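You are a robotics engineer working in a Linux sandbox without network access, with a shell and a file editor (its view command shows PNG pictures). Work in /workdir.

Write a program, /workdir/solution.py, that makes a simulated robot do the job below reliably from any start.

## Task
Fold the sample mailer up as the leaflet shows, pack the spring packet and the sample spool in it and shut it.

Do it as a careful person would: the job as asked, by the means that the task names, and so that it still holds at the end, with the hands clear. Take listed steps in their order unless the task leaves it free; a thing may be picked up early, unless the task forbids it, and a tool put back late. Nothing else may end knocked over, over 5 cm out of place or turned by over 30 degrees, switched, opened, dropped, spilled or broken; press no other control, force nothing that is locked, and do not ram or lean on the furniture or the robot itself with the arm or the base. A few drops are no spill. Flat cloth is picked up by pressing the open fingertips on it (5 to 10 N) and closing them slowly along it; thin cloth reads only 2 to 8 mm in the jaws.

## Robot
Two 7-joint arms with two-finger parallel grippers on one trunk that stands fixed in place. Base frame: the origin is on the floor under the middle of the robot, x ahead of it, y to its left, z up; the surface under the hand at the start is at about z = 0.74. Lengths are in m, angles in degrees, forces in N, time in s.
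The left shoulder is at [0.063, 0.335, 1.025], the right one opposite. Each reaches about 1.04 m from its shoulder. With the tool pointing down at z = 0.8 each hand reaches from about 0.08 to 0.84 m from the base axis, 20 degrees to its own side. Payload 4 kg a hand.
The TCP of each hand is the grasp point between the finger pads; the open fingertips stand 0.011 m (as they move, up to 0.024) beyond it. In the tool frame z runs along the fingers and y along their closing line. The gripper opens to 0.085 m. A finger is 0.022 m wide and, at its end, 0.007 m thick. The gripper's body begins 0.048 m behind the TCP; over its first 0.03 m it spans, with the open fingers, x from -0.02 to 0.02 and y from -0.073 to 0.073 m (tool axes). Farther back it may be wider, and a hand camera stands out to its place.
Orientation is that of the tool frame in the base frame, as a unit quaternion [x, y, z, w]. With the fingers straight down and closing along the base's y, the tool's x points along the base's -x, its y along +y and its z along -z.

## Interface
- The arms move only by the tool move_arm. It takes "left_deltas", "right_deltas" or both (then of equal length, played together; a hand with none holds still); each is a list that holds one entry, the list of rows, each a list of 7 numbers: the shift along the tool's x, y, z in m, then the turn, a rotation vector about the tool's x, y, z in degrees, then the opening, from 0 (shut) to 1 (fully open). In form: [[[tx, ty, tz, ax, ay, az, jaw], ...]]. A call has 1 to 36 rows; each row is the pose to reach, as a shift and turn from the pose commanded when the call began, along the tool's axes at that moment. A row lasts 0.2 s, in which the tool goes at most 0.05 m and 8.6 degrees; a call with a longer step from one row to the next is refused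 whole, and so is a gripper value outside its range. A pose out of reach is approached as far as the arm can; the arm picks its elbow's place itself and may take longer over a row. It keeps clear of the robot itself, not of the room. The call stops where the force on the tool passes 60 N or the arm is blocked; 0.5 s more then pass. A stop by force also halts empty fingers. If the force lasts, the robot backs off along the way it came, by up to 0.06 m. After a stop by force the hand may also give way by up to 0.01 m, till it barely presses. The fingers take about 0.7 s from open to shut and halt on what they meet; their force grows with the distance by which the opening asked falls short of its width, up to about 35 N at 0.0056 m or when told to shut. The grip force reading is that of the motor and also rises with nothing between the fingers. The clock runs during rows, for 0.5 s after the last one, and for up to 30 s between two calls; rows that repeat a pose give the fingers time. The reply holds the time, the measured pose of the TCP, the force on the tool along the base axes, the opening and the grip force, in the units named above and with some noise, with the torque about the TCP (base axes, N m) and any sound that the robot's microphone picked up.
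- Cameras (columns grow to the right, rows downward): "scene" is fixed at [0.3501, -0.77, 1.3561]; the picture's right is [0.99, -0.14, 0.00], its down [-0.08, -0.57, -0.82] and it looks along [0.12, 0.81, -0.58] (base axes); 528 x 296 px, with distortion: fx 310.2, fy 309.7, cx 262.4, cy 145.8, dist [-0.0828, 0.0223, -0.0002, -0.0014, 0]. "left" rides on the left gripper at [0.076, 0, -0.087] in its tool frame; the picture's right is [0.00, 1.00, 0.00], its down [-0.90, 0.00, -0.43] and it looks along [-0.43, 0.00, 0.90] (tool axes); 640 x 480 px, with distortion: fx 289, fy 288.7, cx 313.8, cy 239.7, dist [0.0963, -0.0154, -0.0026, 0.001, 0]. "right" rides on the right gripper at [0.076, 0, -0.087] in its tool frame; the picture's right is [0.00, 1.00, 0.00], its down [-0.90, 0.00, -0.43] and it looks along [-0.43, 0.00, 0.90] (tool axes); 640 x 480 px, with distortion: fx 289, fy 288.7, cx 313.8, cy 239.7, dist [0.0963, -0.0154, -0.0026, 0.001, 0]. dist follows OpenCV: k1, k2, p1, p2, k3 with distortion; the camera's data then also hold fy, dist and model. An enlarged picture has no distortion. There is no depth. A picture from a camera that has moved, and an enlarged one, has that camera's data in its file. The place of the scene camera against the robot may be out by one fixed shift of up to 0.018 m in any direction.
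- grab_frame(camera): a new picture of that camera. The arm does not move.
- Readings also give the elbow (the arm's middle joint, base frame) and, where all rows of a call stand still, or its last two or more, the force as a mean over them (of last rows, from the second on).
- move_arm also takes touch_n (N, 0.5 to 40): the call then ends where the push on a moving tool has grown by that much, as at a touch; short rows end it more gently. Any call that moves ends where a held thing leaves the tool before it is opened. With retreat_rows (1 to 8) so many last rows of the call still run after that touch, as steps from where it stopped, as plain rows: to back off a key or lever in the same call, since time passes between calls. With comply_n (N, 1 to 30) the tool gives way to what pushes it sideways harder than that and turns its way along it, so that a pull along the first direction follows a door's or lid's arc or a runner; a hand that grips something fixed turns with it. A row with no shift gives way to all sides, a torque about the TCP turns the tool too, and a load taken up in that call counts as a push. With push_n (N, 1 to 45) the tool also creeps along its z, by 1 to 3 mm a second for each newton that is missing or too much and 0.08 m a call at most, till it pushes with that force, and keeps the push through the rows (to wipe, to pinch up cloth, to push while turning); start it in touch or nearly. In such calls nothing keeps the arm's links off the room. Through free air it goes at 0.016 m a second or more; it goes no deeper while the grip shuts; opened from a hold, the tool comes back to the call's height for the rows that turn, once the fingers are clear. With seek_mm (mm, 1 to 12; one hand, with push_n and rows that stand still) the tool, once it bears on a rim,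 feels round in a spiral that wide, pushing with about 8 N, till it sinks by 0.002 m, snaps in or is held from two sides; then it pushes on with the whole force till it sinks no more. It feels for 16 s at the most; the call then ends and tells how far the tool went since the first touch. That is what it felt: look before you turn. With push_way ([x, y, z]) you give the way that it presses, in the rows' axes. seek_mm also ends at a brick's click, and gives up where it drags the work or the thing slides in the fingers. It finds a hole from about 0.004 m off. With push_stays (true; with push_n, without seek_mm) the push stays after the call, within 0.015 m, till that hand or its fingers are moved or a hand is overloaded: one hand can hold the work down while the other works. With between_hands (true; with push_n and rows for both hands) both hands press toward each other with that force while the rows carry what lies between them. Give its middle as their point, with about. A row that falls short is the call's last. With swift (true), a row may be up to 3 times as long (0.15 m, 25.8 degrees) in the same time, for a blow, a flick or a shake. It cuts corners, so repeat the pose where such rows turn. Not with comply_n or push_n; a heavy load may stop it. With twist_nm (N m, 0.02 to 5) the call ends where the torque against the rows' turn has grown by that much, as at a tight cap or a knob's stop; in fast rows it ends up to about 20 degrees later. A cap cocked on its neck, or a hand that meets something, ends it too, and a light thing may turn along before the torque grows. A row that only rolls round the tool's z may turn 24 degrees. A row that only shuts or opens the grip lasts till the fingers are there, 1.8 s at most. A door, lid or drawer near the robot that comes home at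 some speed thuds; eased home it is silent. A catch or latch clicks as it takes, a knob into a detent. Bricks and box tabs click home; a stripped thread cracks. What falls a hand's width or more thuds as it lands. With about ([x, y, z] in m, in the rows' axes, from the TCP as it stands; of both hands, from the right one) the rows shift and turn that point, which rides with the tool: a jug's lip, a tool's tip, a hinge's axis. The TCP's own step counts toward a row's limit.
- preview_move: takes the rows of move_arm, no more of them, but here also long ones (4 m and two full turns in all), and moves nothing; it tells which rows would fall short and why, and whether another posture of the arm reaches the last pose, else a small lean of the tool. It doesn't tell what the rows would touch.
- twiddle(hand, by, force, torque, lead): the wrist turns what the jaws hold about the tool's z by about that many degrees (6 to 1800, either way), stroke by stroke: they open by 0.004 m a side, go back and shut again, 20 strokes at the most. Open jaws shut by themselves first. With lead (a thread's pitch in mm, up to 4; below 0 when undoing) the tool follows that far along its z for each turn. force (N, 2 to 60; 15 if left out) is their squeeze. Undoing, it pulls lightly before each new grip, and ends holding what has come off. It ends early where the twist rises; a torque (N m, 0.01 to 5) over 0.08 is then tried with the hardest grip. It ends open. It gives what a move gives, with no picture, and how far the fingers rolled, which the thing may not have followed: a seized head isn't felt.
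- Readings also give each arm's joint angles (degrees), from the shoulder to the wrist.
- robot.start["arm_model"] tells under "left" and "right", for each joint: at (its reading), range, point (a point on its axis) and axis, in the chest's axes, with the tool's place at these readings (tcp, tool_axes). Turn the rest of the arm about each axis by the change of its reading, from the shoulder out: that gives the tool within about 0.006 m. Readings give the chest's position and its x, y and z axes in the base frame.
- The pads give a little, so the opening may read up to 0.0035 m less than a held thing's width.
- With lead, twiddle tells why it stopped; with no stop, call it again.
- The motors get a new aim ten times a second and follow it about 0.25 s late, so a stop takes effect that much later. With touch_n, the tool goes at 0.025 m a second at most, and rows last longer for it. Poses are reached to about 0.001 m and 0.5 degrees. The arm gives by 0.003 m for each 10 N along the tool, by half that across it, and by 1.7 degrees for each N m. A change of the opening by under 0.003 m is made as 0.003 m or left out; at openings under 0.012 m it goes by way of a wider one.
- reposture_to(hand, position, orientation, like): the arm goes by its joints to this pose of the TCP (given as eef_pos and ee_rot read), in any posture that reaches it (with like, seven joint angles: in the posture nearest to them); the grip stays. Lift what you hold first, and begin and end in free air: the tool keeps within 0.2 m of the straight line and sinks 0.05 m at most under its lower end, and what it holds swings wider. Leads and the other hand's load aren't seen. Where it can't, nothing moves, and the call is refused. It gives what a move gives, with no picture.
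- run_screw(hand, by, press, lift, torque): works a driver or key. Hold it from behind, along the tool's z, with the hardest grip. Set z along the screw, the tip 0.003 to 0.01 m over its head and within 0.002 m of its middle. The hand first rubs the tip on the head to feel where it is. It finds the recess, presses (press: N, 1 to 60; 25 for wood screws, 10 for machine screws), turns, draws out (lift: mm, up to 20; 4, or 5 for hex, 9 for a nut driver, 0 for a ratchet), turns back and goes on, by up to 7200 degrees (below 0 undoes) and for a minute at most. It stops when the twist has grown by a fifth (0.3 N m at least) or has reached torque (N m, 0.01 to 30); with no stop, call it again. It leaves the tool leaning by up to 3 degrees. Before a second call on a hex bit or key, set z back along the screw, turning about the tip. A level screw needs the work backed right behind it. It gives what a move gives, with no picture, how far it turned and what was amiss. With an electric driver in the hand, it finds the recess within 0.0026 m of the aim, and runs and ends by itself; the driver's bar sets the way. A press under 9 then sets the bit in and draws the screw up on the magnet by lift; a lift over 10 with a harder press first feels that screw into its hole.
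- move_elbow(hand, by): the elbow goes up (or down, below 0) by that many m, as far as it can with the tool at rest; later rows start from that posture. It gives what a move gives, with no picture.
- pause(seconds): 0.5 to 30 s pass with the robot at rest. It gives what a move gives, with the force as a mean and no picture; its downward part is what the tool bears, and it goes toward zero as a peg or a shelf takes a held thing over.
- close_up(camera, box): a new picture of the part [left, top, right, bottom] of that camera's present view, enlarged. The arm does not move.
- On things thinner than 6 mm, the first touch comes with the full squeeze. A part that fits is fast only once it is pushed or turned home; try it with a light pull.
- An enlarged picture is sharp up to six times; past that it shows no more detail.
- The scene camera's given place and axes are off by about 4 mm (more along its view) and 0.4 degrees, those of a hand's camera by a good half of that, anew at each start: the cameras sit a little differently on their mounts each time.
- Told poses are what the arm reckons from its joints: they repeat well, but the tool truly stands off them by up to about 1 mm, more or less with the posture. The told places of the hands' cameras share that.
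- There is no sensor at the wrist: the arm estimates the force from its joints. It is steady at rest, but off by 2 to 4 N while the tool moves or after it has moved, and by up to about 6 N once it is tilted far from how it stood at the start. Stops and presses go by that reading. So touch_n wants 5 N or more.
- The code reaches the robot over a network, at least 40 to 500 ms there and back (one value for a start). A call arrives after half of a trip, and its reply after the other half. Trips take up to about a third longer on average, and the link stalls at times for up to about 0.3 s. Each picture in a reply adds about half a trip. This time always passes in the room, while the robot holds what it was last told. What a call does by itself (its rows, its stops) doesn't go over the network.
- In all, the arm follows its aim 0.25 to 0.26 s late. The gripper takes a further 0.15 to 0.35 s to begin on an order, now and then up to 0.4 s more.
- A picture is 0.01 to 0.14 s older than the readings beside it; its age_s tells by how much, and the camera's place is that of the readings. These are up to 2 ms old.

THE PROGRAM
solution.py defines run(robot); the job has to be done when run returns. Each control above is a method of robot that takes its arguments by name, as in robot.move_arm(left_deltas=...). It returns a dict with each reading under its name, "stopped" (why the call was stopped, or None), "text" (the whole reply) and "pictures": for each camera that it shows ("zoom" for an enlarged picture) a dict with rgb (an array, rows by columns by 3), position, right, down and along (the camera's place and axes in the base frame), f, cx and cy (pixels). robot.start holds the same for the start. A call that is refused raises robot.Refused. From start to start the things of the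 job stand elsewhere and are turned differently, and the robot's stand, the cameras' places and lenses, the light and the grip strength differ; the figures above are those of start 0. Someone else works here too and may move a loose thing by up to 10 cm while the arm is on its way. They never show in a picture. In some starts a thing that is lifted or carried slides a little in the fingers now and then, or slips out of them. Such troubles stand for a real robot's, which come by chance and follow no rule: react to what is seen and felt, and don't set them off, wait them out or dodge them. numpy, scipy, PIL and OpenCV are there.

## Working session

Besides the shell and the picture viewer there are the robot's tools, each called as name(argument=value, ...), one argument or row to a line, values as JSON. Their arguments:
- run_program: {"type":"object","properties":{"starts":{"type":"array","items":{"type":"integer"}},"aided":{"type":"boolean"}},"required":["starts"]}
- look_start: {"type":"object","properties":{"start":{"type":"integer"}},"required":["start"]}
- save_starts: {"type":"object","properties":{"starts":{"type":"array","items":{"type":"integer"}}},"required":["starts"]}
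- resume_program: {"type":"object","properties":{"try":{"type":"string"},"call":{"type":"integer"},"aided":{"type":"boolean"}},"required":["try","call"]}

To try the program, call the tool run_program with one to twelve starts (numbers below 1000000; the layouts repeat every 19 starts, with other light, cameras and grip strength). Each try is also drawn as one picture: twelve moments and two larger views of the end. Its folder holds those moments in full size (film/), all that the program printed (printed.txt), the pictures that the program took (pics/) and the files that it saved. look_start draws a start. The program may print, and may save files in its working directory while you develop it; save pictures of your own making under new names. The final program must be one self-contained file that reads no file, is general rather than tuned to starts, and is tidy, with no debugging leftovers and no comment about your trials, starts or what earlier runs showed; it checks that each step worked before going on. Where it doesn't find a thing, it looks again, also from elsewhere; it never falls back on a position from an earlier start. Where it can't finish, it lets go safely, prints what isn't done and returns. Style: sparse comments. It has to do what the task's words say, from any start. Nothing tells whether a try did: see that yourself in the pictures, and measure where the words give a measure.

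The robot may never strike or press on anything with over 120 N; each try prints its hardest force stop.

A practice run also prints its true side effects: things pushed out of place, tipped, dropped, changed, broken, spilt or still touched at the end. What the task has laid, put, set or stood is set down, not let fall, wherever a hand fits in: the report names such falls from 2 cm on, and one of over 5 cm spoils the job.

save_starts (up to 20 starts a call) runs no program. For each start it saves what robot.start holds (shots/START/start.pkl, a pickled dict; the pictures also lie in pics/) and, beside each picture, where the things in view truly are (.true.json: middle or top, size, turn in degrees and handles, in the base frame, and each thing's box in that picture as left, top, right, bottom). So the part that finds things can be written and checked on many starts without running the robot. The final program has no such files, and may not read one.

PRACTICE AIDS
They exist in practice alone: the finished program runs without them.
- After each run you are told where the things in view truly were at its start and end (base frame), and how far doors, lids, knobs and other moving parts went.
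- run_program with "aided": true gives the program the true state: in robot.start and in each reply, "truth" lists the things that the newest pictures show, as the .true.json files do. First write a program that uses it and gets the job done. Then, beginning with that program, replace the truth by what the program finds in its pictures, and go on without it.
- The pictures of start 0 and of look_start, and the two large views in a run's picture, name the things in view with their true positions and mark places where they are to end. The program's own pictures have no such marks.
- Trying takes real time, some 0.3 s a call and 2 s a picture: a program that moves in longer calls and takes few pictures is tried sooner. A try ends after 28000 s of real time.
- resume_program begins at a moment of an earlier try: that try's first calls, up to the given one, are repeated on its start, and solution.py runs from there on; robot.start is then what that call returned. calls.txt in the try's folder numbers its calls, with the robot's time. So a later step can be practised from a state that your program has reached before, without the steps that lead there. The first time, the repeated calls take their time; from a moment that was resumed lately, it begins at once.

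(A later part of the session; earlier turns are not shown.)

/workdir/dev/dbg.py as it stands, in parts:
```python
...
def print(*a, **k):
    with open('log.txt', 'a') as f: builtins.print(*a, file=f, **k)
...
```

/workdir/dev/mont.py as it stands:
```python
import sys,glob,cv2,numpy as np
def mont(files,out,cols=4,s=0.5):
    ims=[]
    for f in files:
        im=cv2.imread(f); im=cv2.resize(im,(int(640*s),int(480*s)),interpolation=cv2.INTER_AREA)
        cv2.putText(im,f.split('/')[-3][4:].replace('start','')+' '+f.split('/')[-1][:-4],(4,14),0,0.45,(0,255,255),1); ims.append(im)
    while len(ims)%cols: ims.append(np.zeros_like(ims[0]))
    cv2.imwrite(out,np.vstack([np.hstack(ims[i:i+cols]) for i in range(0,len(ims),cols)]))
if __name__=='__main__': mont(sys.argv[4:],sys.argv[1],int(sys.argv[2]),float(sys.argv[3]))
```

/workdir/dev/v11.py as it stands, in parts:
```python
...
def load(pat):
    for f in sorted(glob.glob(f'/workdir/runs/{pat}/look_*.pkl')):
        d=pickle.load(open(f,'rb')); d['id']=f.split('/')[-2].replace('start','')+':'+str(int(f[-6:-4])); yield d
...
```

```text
truly, at the end (base frame, m): sample mailer middle [0.508, -0.001, 0.741], turned -88.0 degrees; sample mailer right wall top middle [0.51, -0.091, 0.805], turned to 87.1 degrees (shut 90.0, open 0.0); sample mailer left wall top middle [0.505, 0.089, 0.805], turned to 87.0 degrees (shut 90.0, open 0.0); sample mailer right outer wall middle [0.511, -0.094, 0.773], turned to 89.6 degrees (shut 90.0, open 0.0); sample mailer left outer wall middle [0.505, 0.093, 0.773], turned to 89.6 degrees (shut 90.0, open 0.0); sample mailer right inner wall middle [0.51, -0.087, 0.774], turned to 92.2 degrees (shut 90.0, open 0.0); sample mailer left inner wall middle [0.505, 0.085, 0.774], turned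 to 92.3 degrees (shut 90.0, open 0.0); sample mailer right lid wing middle [0.511, -0.078, 0.779], turned to 101.1 degrees (shut 90.0, open 0.0); sample mailer left lid wing middle [0.507, 0.077, 0.779], turned to 101.1 degrees (shut 90.0, open 0.0); sample mailer lid middle [0.508, -0.001, 0.802], turned to 91.5 degrees (shut 90.0, open 0.0); sample mailer front wall middle [0.451, -0.003, 0.773], turned to 89.3 degrees (shut 90.0, open 0.0); sample mailer tuck flap middle [0.454, -0.003, 0.772], turned to 88.1 degrees (shut 90.0, open 0.0); sample mailer back wall middle [0.564, 0.001, 0.773], turned to 91.0 degrees (shut 90.0, open 0.0); leaflet middle [0.864, -0.07, 0.873], turned -90.0 degrees
truly, parts that move: sample mailer left lid wing turns from 90 (shut) to 0 (open) degrees: 0 at the start, -1.5 to 172 on the way, 101.1 at the end; sample mailer left back ear turns from 90 (shut) to 0 (open) degrees: 0 at the start, -35.1 to 167.6 on the way, 89.5 at the end; sample mailer lid turns from 90 (shut) to 0 (open) degrees: -0 at the start, -1.3 to 91.5 on the way, 91.5 at the end; sample mailer back wall turns from 90 (shut) to 0 (open) degrees: -0 at the start, -0 to 149.8 on the way, 91 at the end; sample mailer tuck flap turns from 90 (shut) to 0 (open) degrees: -0 at the start, -0 to 115.3 on the way, 88.1 at the end; sample mailer left outer wall turns from 90 (shut) to 0 (open) degrees: -0 at the start, -0 to 90.4 on the way, 89.6 at the end; sample mailer left wall top turns from 90 (shut) to 0 (open) degrees: 0 at the start, -0.2 to 99.4 on the way, 87 at the end; sample mailer left inner wall turns from 90 (shut) to 0 (open) degrees: 0 at the start, 0 to 101.3 on the way, 92.3 at the end

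start 166: the program ran to its end; ended at 665 s after 284 calls; force stops 0; side effects: none; picture: runs/060_start166/film.png
truly, at the start (base frame, m): sample mailer middle [0.425, -0.017, 0.741], turned -141.0 degrees; spring packet middle [0.355, -0.345, 0.749], turned -41.0 degrees; sample mailer inside top [0.428, -0.02, 0.743], turned -141.0 degrees; sample spool middle [0.527, 0.179, 0.749], turned -70.0 degrees; sample mailer left front ear middle [0.46, 0.123, 0.741], turned to -0.0 degrees (shut 90.0, open 0.0); sample mailer left inner wall middle [0.576, 0.105, 0.741], turned to 0.0 degrees (shut 90.0, open 0.0); sample mailer left wall top middle [0.55, 0.083, 0.741], turned to 0.0 degrees (shut 90.0, open 0.0); sample mailer left outer wall middle [0.523, 0.062, 0.741], turned to -0.0 degrees (shut 90.0, open 0.0); sample mailer right lid wing middle [0.454, -0.219, 0.741], turned to 0.0 degrees (shut 90.0, open 0.0); sample mailer lid middle [0.535, -0.153, 0.741], turned to -0.0 degrees (shut 90.0, open 0.0); sample mailer tuck flap middle [0.587, -0.217, 0.741], turned to -0.0 degrees (shut 90.0, open 0.0); sample mailer front wall middle [0.37, 0.051, 0.741], turned to 0.0 degrees (shut 90.0, open 0.0); sample mailer right back ear middle [0.391, -0.157, 0.741], turned to 0.0 degrees (shut 90.0, open 0.0); sample mailer left back ear middle [0.569, -0.012, 0.741], turned to 0.0 degrees (shut 90.0, open 0.0); sample mailer back wall middle [0.481, -0.086, 0.741], turned to -0.0 degrees (shut 90.0, open 0.0); sample mailer left lid wing middle [0.617, -0.087, 0.741], turned to 0.0 degrees (shut 90.0, open 0.0)
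truly, at the end (base frame, m): sample mailer middle [0.507, 0.0, 0.741], turned -89.0 degrees; sample mailer left wall top middle [0.505, 0.09, 0.805], turned to 88.0 degrees (shut 90.0, open 0.0); sample mailer right wall top middle [0.509, -0.09, 0.805], turned to 88.7 degrees (shut 90.0, open 0.0); sample mailer left outer wall middle [0.505, 0.093, 0.773], turned to 89.6 degrees (shut 90.0, open 0.0); sample mailer right outer wall middle [0.509, -0.094, 0.773], turned to 89.6 degrees (shut 90.0, open 0.0); sample mailer left inner wall middle [0.505, 0.086, 0.774], turned to 91.3 degrees (shut 90.0, open 0.0); sample mailer right inner wall middle [0.509, -0.087, 0.774], turned to 90.6 degrees (shut 90.0, open 0.0); sample mailer left lid wing middle [0.507, 0.077, 0.779], turned to 101.0 degrees (shut 90.0, open 0.0); sample mailer right lid wing middle [0.51, -0.078, 0.779], turned to 101.2 degrees (shut 90.0, open 0.0); sample mailer lid middle [0.508, 0.0, 0.802], turned to 91.4 degrees (shut 90.0, open 0.0); sample mailer front wall middle [0.45, -0.001, 0.773], turned to 89.3 degrees (shut 90.0, open 0.0); sample mailer tuck flap middle [0.453, -0.001, 0.772], turned to 88.2 degrees (shut 90.0, open 0.0); sample mailer back wall middle [0.563, 0.001, 0.773], turned to 91.0 degrees (shut 90.0, open 0.0); leaflet middle [0.838, -0.054, 0.873], turned -72.0 degrees
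truly, parts that move: sample mailer left front ear turns from 90 (shut) to 0 (open) degrees: -0 at the start, -27.9 to 164.3 on the way, 89.5 at the end; sample mailer left inner wall turns from 90 (shut) to 0 (open) degrees: 0 at the start, 0 to 104.9 on the way, 91.3 at the end; sample mailer left wall top turns from 90 (shut) to 0 (open) degrees: 0 at the start, -0.1 to 99.4 on the way, 88 at the end; sample mailer left outer wall turns from 90 (shut) to 0 (open) degrees: -0 at the start, -0 to 90.4 on the way, 89.6 at the end; sample mailer right lid wing turns from 90 (shut) to 0 (open) degrees: 0 at the start, -0.3 to 172 on the way, 101.2 at the end; sample mailer lid turns from 90 (shut) to 0 (open) degrees: -0 at the start, -1.4 to 91.4 on the way, 91.4 at the end; sample mailer tuck flap turns from 90 (shut) to 0 (open) degrees: -0 at the start, -0 to 115.2 on the way, 88.2 at the end; sample mailer front wall turns from 90 (shut) to 0 (open) degrees: 0 at the start, 0 to 146.8 on the way, 89.3 at the end

start 168: the program ran to its end; ended at 625 s after 263 calls; force stops 0; side effects: none; picture: runs/060_start168/film.png
truly, at the start (base frame, m): sample mailer middle [0.523, 0.063, 0.741], turned -95.0 degrees; spring packet middle [0.53, -0.36, 0.749], turned -106.0 degrees; sample mailer inside top [0.527, 0.063, 0.743], turned -95.0 degrees; sample spool middle [0.418, 0.317, 0.749], turned 176.0 degrees; sample mailer left wall top middle [0.538, 0.222, 0.741], turned to 0.0 degrees (shut 90.0, open 0.0); sample mailer left inner wall middle [0.541, 0.256, 0.741], turned to 0.0 degrees (shut 90.0, open 0.0); sample mailer left outer wall middle [0.535, 0.187, 0.741], turned to -0.0 degrees (shut 90.0, open 0.0); sample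 mailer left front ear middle [0.448, 0.186, 0.741], turned to -0.0 degrees (shut 90.0, open 0.0); sample mailer right inner wall middle [0.505, -0.13, 0.741], turned to 0.0 degrees (shut 90.0, open 0.0); sample mailer right wall top middle [0.508, -0.096, 0.741], turned to 0.0 degrees (shut 90.0, open 0.0); sample mailer right front ear middle [0.426, -0.043, 0.741], turned to -0.0 degrees (shut 90.0, open 0.0); sample mailer right outer wall middle [0.512, -0.061, 0.741], turned to -0.0 degrees (shut 90.0, open 0.0); sample mailer left back ear middle [0.62, 0.169, 0.741], turned to 0.0 degrees (shut 90.0, open 0.0); sample mailer right back ear middle [0.599, -0.06, 0.741], turned to 0.0 degrees (shut 90.0, open 0.0); sample mailer front wall middle [0.436, 0.071, 0.741], turned to 0.0 degrees (shut 90.0, open 0.0); sample mailer back wall middle [0.611, 0.055, 0.741], turned to -0.0 degrees (shut 90.0, open 0.0)
truly, at the end (base frame, m): sample mailer middle [0.507, -0.001, 0.741], turned -89.0 degrees; sample mailer right wall top middle [0.508, -0.091, 0.805], turned to 89.0 degrees (shut 90.0, open 0.0); sample mailer left wall top middle [0.505, 0.089, 0.805], turned to 88.2 degrees (shut 90.0, open 0.0); sample mailer right outer wall middle [0.508, -0.095, 0.773], turned to 89.6 degrees (shut 90.0, open 0.0); sample mailer left outer wall middle [0.505, 0.092, 0.773], turned to 89.6 degrees (shut 90.0, open 0.0); sample mailer right inner wall middle [0.507, -0.087, 0.774], turned to 90.3 degrees (shut 90.0, open 0.0); sample mailer right lid wing middle [0.509, -0.078, 0.779], turned to 101.2 degrees (shut 90.0, open 0.0); sample mailer left inner wall middle [0.506, 0.085, 0.774], turned to 91.2 degrees (shut 90.0, open 0.0); sample mailer left lid wing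 middle [0.507, 0.076, 0.779], turned to 101.2 degrees (shut 90.0, open 0.0); sample mailer lid middle [0.507, -0.001, 0.802], turned to 91.5 degrees (shut 90.0, open 0.0); sample mailer front wall middle [0.45, -0.002, 0.773], turned to 89.4 degrees (shut 90.0, open 0.0); sample mailer tuck flap middle [0.453, -0.002, 0.772], turned to 88.1 degrees (shut 90.0, open 0.0); sample mailer back wall middle [0.562, 0.0, 0.773], turned to 90.9 degrees (shut 90.0, open 0.0)
truly, parts that move: sample mailer left wall top turns from 90 (shut) to 0 (open) degrees: 0 at the start, -0.2 to 99.5 on the way, 88.2 at the end; sample mailer left inner wall turns from 90 (shut) to 0 (open) degrees: 0 at the start, 0 to 104.4 on the way, 91.2 at the end; sample mailer left outer wall turns from 90 (shut) to 0 (open) degrees: -0 at the start, -0 to 90.4 on the way, 89.6 at the end; sample mailer left front ear turns from 90 (shut) to 0 (open) degrees: -0 at the start, -38.6 to 165.5 on the way, 89.5 at the end; sample mailer right inner wall turns from 90 (shut) to 0 (open) degrees: 0 at the start, 0 to 104.1 on the way, 90.3 at the end; sample mailer right wall top turns from 90 (shut) to 0 (open) degrees: 0 at the start, 0 to 99.4 on the way, 89 at the end; sample mailer right front ear turns from 90 (shut) to 0 (open) degrees: -0 at the start, -38.6 to 170.3 on the way, 89.5 at the end; sample mailer right outer wall turns from 90 (shut) to 0 (open) degrees: -0 at the start, -0 to 90.4 on the way, 89.6 at the end

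start 171: the program ran to its end; ended at 646 s after 265 calls; force stops 0; side effects: none; picture: runs/060_start171/film.png
truly, at the start (base frame, m): sample mailer middle [0.497, 0.06, 0.741], turned 152.0 degrees; spring packet middle [0.429, -0.32, 0.749], turned 64.0 degrees; sample mailer inside top [0.495, 0.056, 0.743], turned 152.0 degrees; sample spool middle [0.4, 0.337, 0.749], turned -89.0 degrees; sample mailer left lid wing middle [0.509, -0.144, 0.741], turned to 0.0 degrees (shut 90.0, open 0.0); sample mailer right front ear middle [0.435, 0.19, 0.741], turned to -0.0 degrees (shut 90.0, open 0.0); sample mailer tuck flap middle [0.378, -0.168, 0.741], turned to -0.0 degrees (shut 90.0, open 0.0); sample mailer lid middle [0.416, -0.095, 0.741], turned to -0.0 degrees (shut 90.0, open 0.0); sample mailer front wall middle [0.538, 0.138, 0.741], turned to 0.0 degrees (shut 90.0, open 0.0); sample mailer left back ear middle [0.559, -0.07, 0.741], turned to 0.0 degrees (shut 90.0, open 0.0); sample mailer back wall middle [0.456, -0.018, 0.741], turned to -0.0 degrees (shut 90.0, open 0.0); sample mailer right outer wall middle [0.386, 0.118, 0.741], turned to -0.0 degrees (shut 90.0, open 0.0); sample mailer right wall top middle [0.355, 0.134, 0.741], turned to 0.0 degrees (shut 90.0, open 0.0); sample mailer left front ear middle [0.639, 0.083, 0.741], turned to -0.0 degrees (shut 90.0, open 0.0); sample mailer right inner wall middle [0.325, 0.15, 0.741], turned to 0.0 degrees (shut 90.0, open 0.0); sample mailer right lid wing middle [0.323, -0.046, 0.741], turned to 0.0 degrees (shut 90.0, open 0.0)
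truly, at the end (base frame, m): sample mailer middle [0.506, -0.001, 0.741], turned -89.0 degrees; sample mailer right wall top middle [0.508, -0.091, 0.805], turned to 87.4 degrees (shut 90.0, open 0.0); sample mailer left wall top middle [0.504, 0.09, 0.805], turned to 86.4 degrees (shut 90.0, open 0.0); sample mailer right outer wall middle [0.508, -0.094, 0.773], turned to 89.6 degrees (shut 90.0, open 0.0); sample mailer left outer wall middle [0.504, 0.093, 0.773], turned to 89.6 degrees (shut 90.0, open 0.0); sample mailer right lid wing middle [0.509, -0.081, 0.779], turned to 93.4 degrees (shut 90.0, open 0.0); sample mailer right inner wall middle [0.508, -0.087, 0.774], turned to 91.9 degrees (shut 90.0, open 0.0); sample mailer left inner wall middle [0.504, 0.086, 0.774], turned to 92.9 degrees (shut 90.0, open 0.0); sample mailer left lid wing middle [0.506, 0.077, 0.779], turned to 101.2 degrees (shut 90.0, open 0.0); sample mailer lid middle [0.507, -0.001, 0.802], turned to 91.5 degrees (shut 90.0, open 0.0); sample mailer front wall middle [0.449, -0.002, 0.773], turned to 89.3 degrees (shut 90.0, open 0.0); sample mailer tuck flap middle [0.452, -0.002, 0.772], turned to 88.1 degrees (shut 90.0, open 0.0); sample mailer back wall middle [0.562, 0.001, 0.773], turned to 90.9 degrees (shut 90.0, open 0.0); leaflet middle [0.864, -0.02, 0.873], turned -90.0 degrees
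truly, parts that move: sample mailer left lid wing turns from 90 (shut) to 0 (open) degrees: 0 at the start, -0.4 to 172 on the way, 101.2 at the end; sample mailer right front ear turns from 90 (shut) to 0 (open) degrees: -0 at the start, -35.9 to 164.2 on the way, 89.5 at the end; sample mailer tuck flap turns from 90 (shut) to 0 (open) degrees: -0 at the start, -0 to 115.2 on the way, 88.1 at the end; sample mailer lid turns from 90 (shut) to 0 (open) degrees: -0 at the start, -1.4 to 91.5 on the way, 91.5 at the end; sample mailer front wall turns from 90 (shut) to 0 (open) degrees: 0 at the start, 0 to 148.8 on the way, 89.3 at the end; sample mailer left back ear turns from 90 (shut) to 0 (open) degrees: 0 at the start, -34.9 to 164.8 on the way, 89.5 at the end; sample mailer back wall turns from 90 (shut) to 0 (open) degrees: -0 at the start, -0 to 149.7 on the way, 90.9 at the end; sample mailer right outer wall turns from 90 (shut) to 0 (open) degrees: -0 at the start, -0 to 90.4 on the way, 89.6 at the end

start 177: the program ran to its end; ended at 630 s after 263 calls; force stops 0; side effects: none; picture: runs/060_start177/film.png
truly, at the start (base frame, m): sample mailer middle [0.553, 0.037, 0.741], turned 109.0 degrees; spring packet middle [0.394, -0.276, 0.749], turned 112.0 degrees; sample mailer inside top [0.549, 0.036, 0.743], turned 109.0 degrees; sample spool middle [0.344, 0.221, 0.749], turned 161.0 degrees; sample mailer left inner wall middle [0.618, -0.146, 0.741], turned to 0.0 degrees (shut 90.0, open 0.0); sample mailer left back ear middle [0.51, -0.1, 0.741], turned to 0.0 degrees (shut 90.0, open 0.0); sample mailer left wall top middle [0.606, -0.114, 0.741], turned to 0.0 degrees (shut 90.0, open 0.0); sample mailer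 left lid wing middle [0.423, -0.12, 0.741], turned to 0.0 degrees (shut 90.0, open 0.0); sample mailer left outer wall middle [0.595, -0.081, 0.741], turned to -0.0 degrees (shut 90.0, open 0.0); sample mailer right wall top middle [0.5, 0.188, 0.741], turned to 0.0 degrees (shut 90.0, open 0.0); sample mailer right outer wall middle [0.512, 0.155, 0.741], turned to -0.0 degrees (shut 90.0, open 0.0); sample mailer right inner wall middle [0.489, 0.22, 0.741], turned to 0.0 degrees (shut 90.0, open 0.0); sample mailer right front ear middle [0.597, 0.174, 0.741], turned to -0.0 degrees (shut 90.0, open 0.0); sample mailer right back ear middle [0.433, 0.117, 0.741], turned to 0.0 degrees (shut 90.0, open 0.0); sample mailer front wall middle [0.636, 0.066, 0.741], turned to 0.0 degrees (shut 90.0, open 0.0); sample mailer left front ear middle [0.673, -0.043, 0.741], turned to -0.0 degrees (shut 90.0, open 0.0)
truly, at the end (base frame, m): sample mailer middle [0.505, 0.002, 0.741], turned -88.0 degrees; sample mailer left wall top middle [0.502, 0.092, 0.805], turned to 86.8 degrees (shut 90.0, open 0.0); sample mailer right wall top middle [0.508, -0.088, 0.805], turned to 88.7 degrees (shut 90.0, open 0.0); sample mailer left outer wall middle [0.502, 0.096, 0.773], turned to 89.6 degrees (shut 90.0, open 0.0); sample mailer right outer wall middle [0.509, -0.091, 0.773], turned to 89.6 degrees (shut 90.0, open 0.0); sample mailer left inner wall middle [0.502, 0.088, 0.774], turned to 92.5 degrees (shut 90.0, open 0.0); sample mailer right inner wall middle [0.508, -0.084, 0.774], turned to 90.6 degrees (shut 90.0, open 0.0); sample mailer left lid wing middle [0.503, 0.079, 0.779], turned to 101.5 degrees (shut 90.0, open 0.0); sample mailer right lid wing middle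 [0.509, -0.075, 0.779], turned to 101.1 degrees (shut 90.0, open 0.0); sample mailer lid middle [0.506, 0.002, 0.802], turned to 91.4 degrees (shut 90.0, open 0.0); sample mailer front wall middle [0.448, 0.0, 0.773], turned to 89.4 degrees (shut 90.0, open 0.0); sample mailer tuck flap middle [0.451, 0.0, 0.772], turned to 88.2 degrees (shut 90.0, open 0.0); sample mailer back wall middle [0.561, 0.004, 0.773], turned to 91.0 degrees (shut 90.0, open 0.0); leaflet middle [0.826, 0.005, 0.873], turned -83.0 degrees
truly, parts that move: sample mailer left inner wall turns from 90 (shut) to 0 (open) degrees: 0 at the start, 0 to 102.4 on the way, 92.5 at the end; sample mailer left back ear turns from 90 (shut) to 0 (open) degrees: 0 at the start, -29.7 to 164 on the way, 89.5 at the end; sample mailer left wall top turns from 90 (shut) to 0 (open) degrees: 0 at the start, -0.1 to 99.2 on the way, 86.8 at the end; sample mailer left lid wing turns from 90 (shut) to 0 (open) degrees: 0 at the start, 0 to 172 on the way, 101.5 at the end; sample mailer left outer wall turns from 90 (shut) to 0 (open) degrees: -0 at the start, -0 to 90.4 on the way, 89.6 at the end; sample mailer right wall top turns from 90 (shut) to 0 (open) degrees: 0 at the start, 0 to 99.3 on the way, 88.7 at the end; sample mailer right outer wall turns from 90 (shut) to 0 (open) degrees: -0 at the start, -0 to 90.4 on the way, 89.6 at the end; sample mailer right inner wall turns from 90 (shut) to 0 (open) degrees: 0 at the start, 0 to 104.6 on the way, 90.6 at the end

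start 180: the program ran to its end; ended at 691 s after 291 calls; force stops 0; side effects: none; picture: runs/060_start180/film.png
truly, at the start (base frame, m): sample mailer middle [0.615, -0.087, 0.741], turned 114.0 degrees; spring packet middle [0.459, -0.355, 0.749], turned -21.0 degrees; sample mailer inside top [0.611, -0.089, 0.743], turned 114.0 degrees; sample spool middle [0.446, 0.083, 0.749], turned -117.0 degrees; sample mailer right inner wall middle [0.536, 0.091, 0.741], turned to 0.0 degrees (shut 90.0, open 0.0); sample mailer right wall top middle [0.55, 0.059, 0.741], turned to 0.0 degrees (shut 90.0, open 0.0); sample mailer left lid wing middle [0.498, -0.254, 0.741], turned to 0.0 degrees (shut 90.0, open 0.0); sample mailer right outer wall middle [0.564, 0.027, 0.741], turned to -0.0 degrees (shut 90.0, open 0.0); sample mailer lid middle [0.455, -0.158, 0.741], turned to -0.0 degrees (shut 90.0, open 0.0); sample mailer left back ear middle [0.582, -0.227, 0.741], turned to 0.0 degrees (shut 90.0, open 0.0); sample mailer right front ear middle [0.647, 0.053, 0.741], turned to -0.0 degrees (shut 90.0, open 0.0); sample mailer tuck flap middle [0.379, -0.191, 0.741], turned to -0.0 degrees (shut 90.0, open 0.0); sample mailer right back ear middle [0.489, -0.017, 0.741], turned to 0.0 degrees (shut 90.0, open 0.0); sample mailer back wall middle [0.534, -0.123, 0.741], turned to -0.0 degrees (shut 90.0, open 0.0); sample mailer left outer wall middle [0.665, -0.201, 0.741], turned to -0.0 degrees (shut 90.0, open 0.0); sample mailer left wall top middle [0.679, -0.233, 0.741], turned to 0.0 degrees (shut 90.0, open 0.0)
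truly, at the end (base frame, m): sample mailer middle [0.505, 0.002, 0.741], turned -87.0 degrees; sample mailer left wall top middle [0.5, 0.092, 0.804], turned to 93.3 degrees (shut 90.0, open 0.0); sample mailer right wall top middle [0.51, -0.089, 0.805], turned to 88.2 degrees (shut 90.0, open 0.0); sample mailer left outer wall middle [0.5, 0.095, 0.773], turned to 89.6 degrees (shut 90.0, open 0.0); sample mailer right outer wall middle [0.511, -0.092, 0.773], turned to 89.6 degrees (shut 90.0, open 0.0); sample mailer right lid wing middle [0.511, -0.079, 0.779], turned to 93.3 degrees (shut 90.0, open 0.0); sample mailer left inner wall middle [0.5, 0.088, 0.773], turned to 86.1 degrees (shut 90.0, open 0.0); sample mailer right inner wall middle [0.51, -0.085, 0.774], turned to 91.1 degrees (shut 90.0, open 0.0); sample mailer left lid wing middle [0.502, 0.079, 0.779], turned to 101.0 degrees (shut 90.0, open 0.0); sample mailer lid middle [0.506, 0.002, 0.802], turned to 91.5 degrees (shut 90.0, open 0.0); sample mailer front wall middle [0.448, -0.002, 0.773], turned to 89.4 degrees (shut 90.0, open 0.0); sample mailer tuck flap middle [0.451, -0.002, 0.772], turned to 88.1 degrees (shut 90.0, open 0.0); sample mailer back wall middle [0.561, 0.005, 0.773], turned to 90.9 degrees (shut 90.0, open 0.0); leaflet middle [0.882, 0.074, 0.873], turned -91.0 degrees
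truly, parts that move: sample mailer right inner wall turns from 90 (shut) to 0 (open) degrees: 0 at the start, 0 to 99.7 on the way, 91.1 at the end; sample mailer right wall top turns from 90 (shut) to 0 (open) degrees: 0 at the start, 0 to 98.9 on the way, 88.2 at the end; sample mailer left lid wing turns from 90 (shut) to 0 (open) degrees: 0 at the start, -1.3 to 172 on the way, 101 at the end; sample mailer right outer wall turns from 90 (shut) to 0 (open) degrees: -0 at the start, -1 to 90.4 on the way, 89.6 at the end; sample mailer lid turns from 90 (shut) to 0 (open) degrees: -0 at the start, -3.6 to 91.5 on the way, 91.5 at the end; sample mailer left back ear turns from 90 (shut) to 0 (open) degrees: 0 at the start, -30.1 to 163.5 on the way, 89.5 at the end; sample mailer right front ear turns from 90 (shut) to 0 (open) degrees: -0 at the start, -28.8 to 167.9 on the way, 89.5 at the end; sample mailer tuck flap turns from 90 (shut) to 0 (open) degrees: -0 at the start, -0 to 115.3 on the way, 88.1 at the end

start 183: the program ran to its end; ended at 745 s after 279 calls; force stops 0; side effects: none; picture: runs/060_start183/film.png
truly, at the start (base frame, m): sample mailer middle [0.528, -0.039, 0.741], turned 148.0 degrees; spring packet middle [0.513, -0.348, 0.749], turned 62.0 degrees; sample mailer inside top [0.526, -0.043, 0.743], turned 148.0 degrees; sample spool middle [0.392, 0.304, 0.749], turned 57.0 degrees; sample mailer right front ear middle [0.476, 0.095, 0.741], turned to -0.0 degrees (shut 90.0, open 0.0); sample mailer left lid wing middle [0.525, -0.243, 0.741], turned to 0.0 degrees (shut 90.0, open 0.0); sample mailer lid middle [0.436, -0.187, 0.741], turned to -0.0 degrees (shut 90.0, open 0.0); sample mailer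 left back ear middle [0.58, -0.174, 0.741], turned to 0.0 degrees (shut 90.0, open 0.0); sample mailer front wall middle [0.574, 0.035, 0.741], turned to 0.0 degrees (shut 90.0, open 0.0); sample mailer back wall middle [0.481, -0.114, 0.741], turned to -0.0 degrees (shut 90.0, open 0.0); sample mailer tuck flap middle [0.392, -0.257, 0.741], turned to -0.0 degrees (shut 90.0, open 0.0); sample mailer right outer wall middle [0.422, 0.027, 0.741], turned to -0.0 degrees (shut 90.0, open 0.0); sample mailer right wall top middle [0.392, 0.045, 0.741], turned to 0.0 degrees (shut 90.0, open 0.0); sample mailer right inner wall middle [0.363, 0.063, 0.741], turned to 0.0 degrees (shut 90.0, open 0.0); sample mailer left outer wall middle [0.634, -0.105, 0.741], turned to -0.0 degrees (shut 90.0, open 0.0); sample mailer right lid wing middle [0.346, -0.132, 0.741], turned to 0.0 degrees (shut 90.0, open 0.0)
truly, at the end (base frame, m): sample mailer middle [0.506, -0.001, 0.741], turned -88.0 degrees; sample mailer left wall top middle [0.503, 0.089, 0.805], turned to 84.2 degrees (shut 90.0, open 0.0); sample mailer right wall top middle [0.509, -0.091, 0.805], turned to 87.7 degrees (shut 90.0, open 0.0); sample mailer left outer wall middle [0.503, 0.093, 0.773], turned to 89.6 degrees (shut 90.0, open 0.0); sample mailer right outer wall middle [0.509, -0.094, 0.773], turned to 89.6 degrees (shut 90.0, open 0.0); sample mailer left inner wall middle [0.503, 0.086, 0.774], turned to 95.1 degrees (shut 90.0, open 0.0); sample mailer right inner wall middle [0.509, -0.087, 0.774], turned to 91.7 degrees (shut 90.0, open 0.0); sample mailer right lid wing middle [0.51, -0.078, 0.779], turned to 101.5 degrees (shut 90.0, open 0.0); sample mailer lid middle [0.507, -0.001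, 0.802], turned to 91.5 degrees (shut 90.0, open 0.0); sample mailer front wall middle [0.449, -0.003, 0.773], turned to 89.4 degrees (shut 90.0, open 0.0); sample mailer tuck flap middle [0.452, -0.003, 0.772], turned to 88.1 degrees (shut 90.0, open 0.0); sample mailer back wall middle [0.562, 0.001, 0.773], turned to 91.0 degrees (shut 90.0, open 0.0); leaflet middle [0.864, -0.07, 0.873], turned -90.0 degrees
truly, parts that move: sample mailer right front ear turns from 90 (shut) to 0 (open) degrees: -0 at the start, -27.9 to 165.5 on the way, 89.5 at the end; sample mailer left lid wing turns from 90 (shut) to 0 (open) degrees: 0 at the start, -1.4 to 172 on the way, 101.4 at the end; sample mailer lid turns from 90 (shut) to 0 (open) degrees: -0 at the start, -1.4 to 91.5 on the way, 91.5 at the end; sample mailer left back ear turns from 90 (shut) to 0 (open) degrees: 0 at the start, -36.5 to 169.8 on the way, 89.5 at the end; sample mailer front wall turns from 90 (shut) to 0 (open) degrees: 0 at the start, 0 to 146.8 on the way, 89.4 at the end; sample mailer back wall turns from 90 (shut) to 0 (open) degrees: -0 at the start, -0 to 150.1 on the way, 91 at the end; sample mailer tuck flap turns from 90 (shut) to 0 (open) degrees: -0 at the start, -0 to 115.2 on the way, 88.1 at the end; sample mailer right outer wall turns from 90 (shut) to 0 (open) degrees: -0 at the start, -0 to 90.4 on the way, 89.6 at the end
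```

```bash
cd /workdir/dev
cat > v25.py <<'E'
import glob,cv2,json,numpy as np
a=[];b=[];c=[]
for d in sorted(glob.glob('/workdir/runs/060_*')):
    R=sorted(glob.glob(d+'/pics/*_right.png')); tag=d.split('start')[1]
    im=cv2.resize(cv2.imread(R[-3])[110:330,230:450],(235,235)); cv2.putText(im,tag,(2,228),0,0.6,(0,255,255),1); a.append(im)
    b.append(cv2.resize(cv2.imread(R[-2])[140:330,210:430],(235,203)))
    fs=sorted(glob.glob(d+'/pics/*.json')); J=[json.load(open(f)) for f in fs]
    # the close look before each pick
    print(tag,[f.split('/')[-1][:5]+'(%d,%d)'%(-1000*j['position'][1],1000*j['position'][0]) for f,j in zip(fs,J) if 0.105<j['position'][2]-0.74<0.14 and j['along'][2]<-0.7 and (abs(j['along'][2]+0.903)<0.004 or abs(j['along'][2]+0.772)<0.006)])
cv2.imwrite('/tmp/a.png',np.vstack([np.hstack(x) for x in (a[:6],b[:6],a[6:],b[6:])]))
E
python3 v25.py; cmp ../solution.py final_v5.py && cmp ../solution.py ../runs/060_start183/solution.py && echo same; cat ../runs/060_*/printed.txt 2>/dev/null | head; grep -nE "open\(|pickle|truth|print\(|note\(|#" ../solution.py
```

```text
139 ['016_r(202,364)', '039_l(-156,382)', '059_r(214,559)', '060_l(-147,597)', '090_l(-258,462)', '107_r(336,436)', '220_r(353,539)', '243_l(-365,487)']
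154 ['016_r(301,577)', '028_r(295,633)', '052_l(-53,625)', '073_r(362,332)', '074_l(6,419)', '104_r(258,459)', '121_l(-336,444)', '232_r(353,540)', '255_l(-367,489)']
157 ['016_r(212,697)', '028_r(272,637)', '058_r(140,643)', '059_l(-201,523)', '089_r(255,448)', '106_l(-339,419)', '218_r(356,540)', '241_l(-337,682)']
159 ['015_r(215,377)', '039_l(-199,633)', '059_r(208,449)', '060_l(-151,443)', '091_r(257,463)', '107_l(-337,432)', '218_r(350,538)', '241_l(-362,487)']
161 ['016_r(382,532)', '040_l(-16,480)', '052_l(-15,474)', '073_r(342,641)', '074_l(-21,645)', '104_l(-258,465)', '121_r(335,437)', '231_r(353,540)', '254_l(-365,488)']
164 ['015_r(279,551)', '038_l(-237,429)', '054_l(-310,455)', '071_l(-262,535)', '083_l(-262,535)', '103_r(230,693)', '104_l(-74,492)', '134_l(-259,464)', '150_r(335,436)', '260_r(354,540)', '283_l(-366,487)']
166 ['016_r(294,295)', '039_l(-112,565)', '060_r(131,403)', '061_l(-195,566)', '092_l(-259,462)', '110_r(337,434)', '222_r(354,541)', '245_l(-367,491)', '263_l(-369,403)']
168 ['015_r(286,551)', '038_l(-251,452)', '058_r(32,592)', '059_l(-309,466)', '089_l(-261,461)', '105_r(332,438)', '216_r(354,538)', '239_l(-364,485)']
171 ['015_r(252,466)', '039_l(-271,439)', '059_r(120,680)', '060_l(-171,458)', '091_l(-258,468)', '108_r(335,433)', '220_r(354,542)', '243_l(-367,488)']
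177 ['015_r(203,368)', '038_l(-156,384)', '058_r(211,562)', '059_l(-148,597)', '089_l(-258,464)', '105_r(335,437)', '216_r(352,541)', '239_l(-365,487)']
180 ['016_r(382,527)', '039_l(-16,484)', '060_r(335,640)', '061_l(-25,649)', '091_l(-259,463)', '108_r(334,434)', '219_r(349,538)', '242_l(-367,488)']
183 ['016_r(280,549)', '040_l(-236,432)', '057_l(-157,489)', '078_r(230,693)', '079_l(-72,492)', '109_l(-259,467)', '127_r(336,435)', '237_r(351,541)', '260_l(-369,488)']
same
9:# Table frame: mm, x to the robot's right, y ahead, z up from the table top.
331:        # Seen edge on, the outline runs along one line twice.
590:    # Looking
640:    # Getting ready
700:    # The packet and the spool
807:    # Front and back wall
856:            # Just creased, the mailer may rock over onto its lid; the next press brings the base down again.
864:    # Side walls
964:    # The lid
1000:    def reopen(self):
1021:                self.reopen()
1023:            # A tuck that has missed the mailer is flatter, and slips through the jaws for a stretch.
1062:        print(f'Not done: {", ".join(parts)} ({trouble}).')
```

View /tmp/a.png

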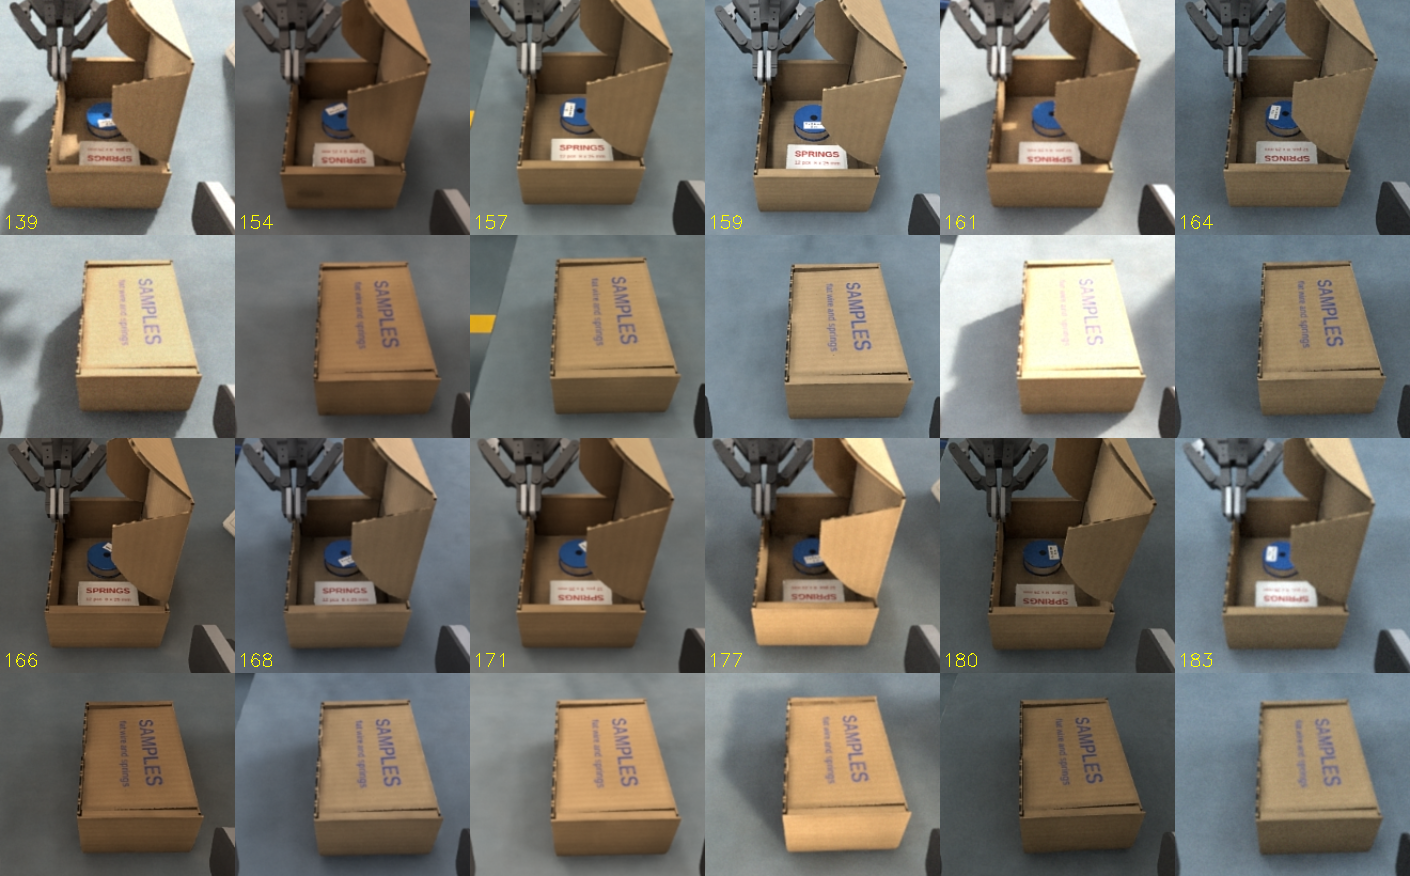

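```bash
cd /workdir; g(){ for f in runs/060_start$1/pics/*t.png; do n=$((10#$(basename $f | cut -c1-3))); [ $n -ge $2 -a $n -le $3 ] && echo $f; done; }
python3 dev/mont.py /tmp/a.png 7 0.31 $(g 164 34 83) $(g 166 241 263) $(g 183 36 57) $(g 154 12 16) $(g 157 12 16) $(g 161 36 40); for s in "164 27 70" "183 30 48"; do set -- $s; echo $1; sed -n "$2,$3p" runs/060_start$1/calls.txt | awk '{printf "%s:%s ",$2,substr($4,1,1)}'; echo; done
```

```text
164
50.7:p 50.8:g 52.1:m 53.3:p 53.4:g 56.1:m 57.0:m 58.9:m 61.5:m 63.1:m 64.2:p 64.3:g 65.5:m 66.7:p 66.8:g 68.5:m 69.7:p 69.7:g 72.2:m 73.3:m 74.4:p 74.5:g 77.7:m 78.9:p 78.9:g 79.1:g 82.6:m 83.7:p 83.8:g 85.0:m 86.2:p 86.3:g 88.8:m 89.8:m 90.3:m 92.9:m 93.8:m 95.0:p 95.1:g 96.8:m 98.0:p 98.0:g 100.6:m 101.6:m 
183
64.0:p 64.4:g 67.5:m 69.0:m 70.6:p 71.0:g 73.9:m 75.4:p 75.8:g 76.4:g 80.4:m 81.9:p 82.3:g 84.1:m 85.6:p 86.0:g 89.0:m 90.3:m 93.2:m 
```

View /tmp/a.png

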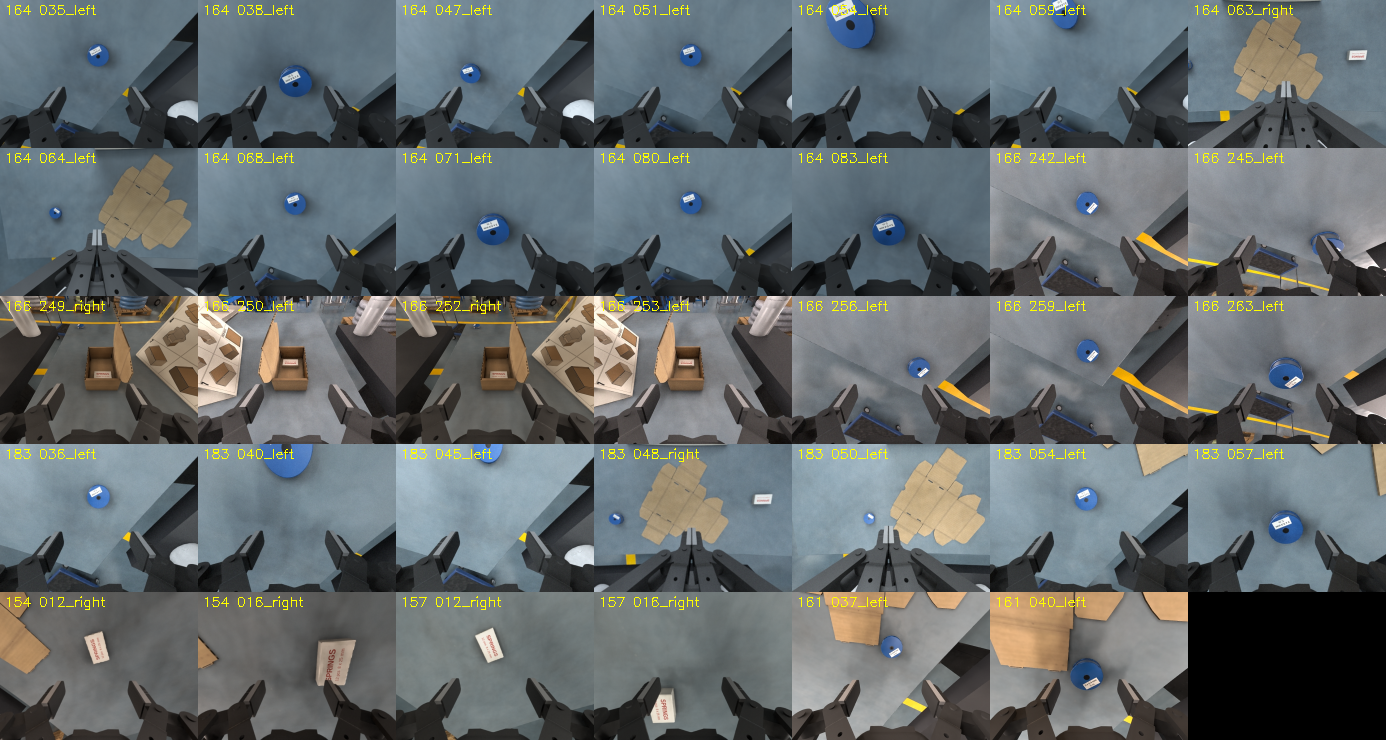

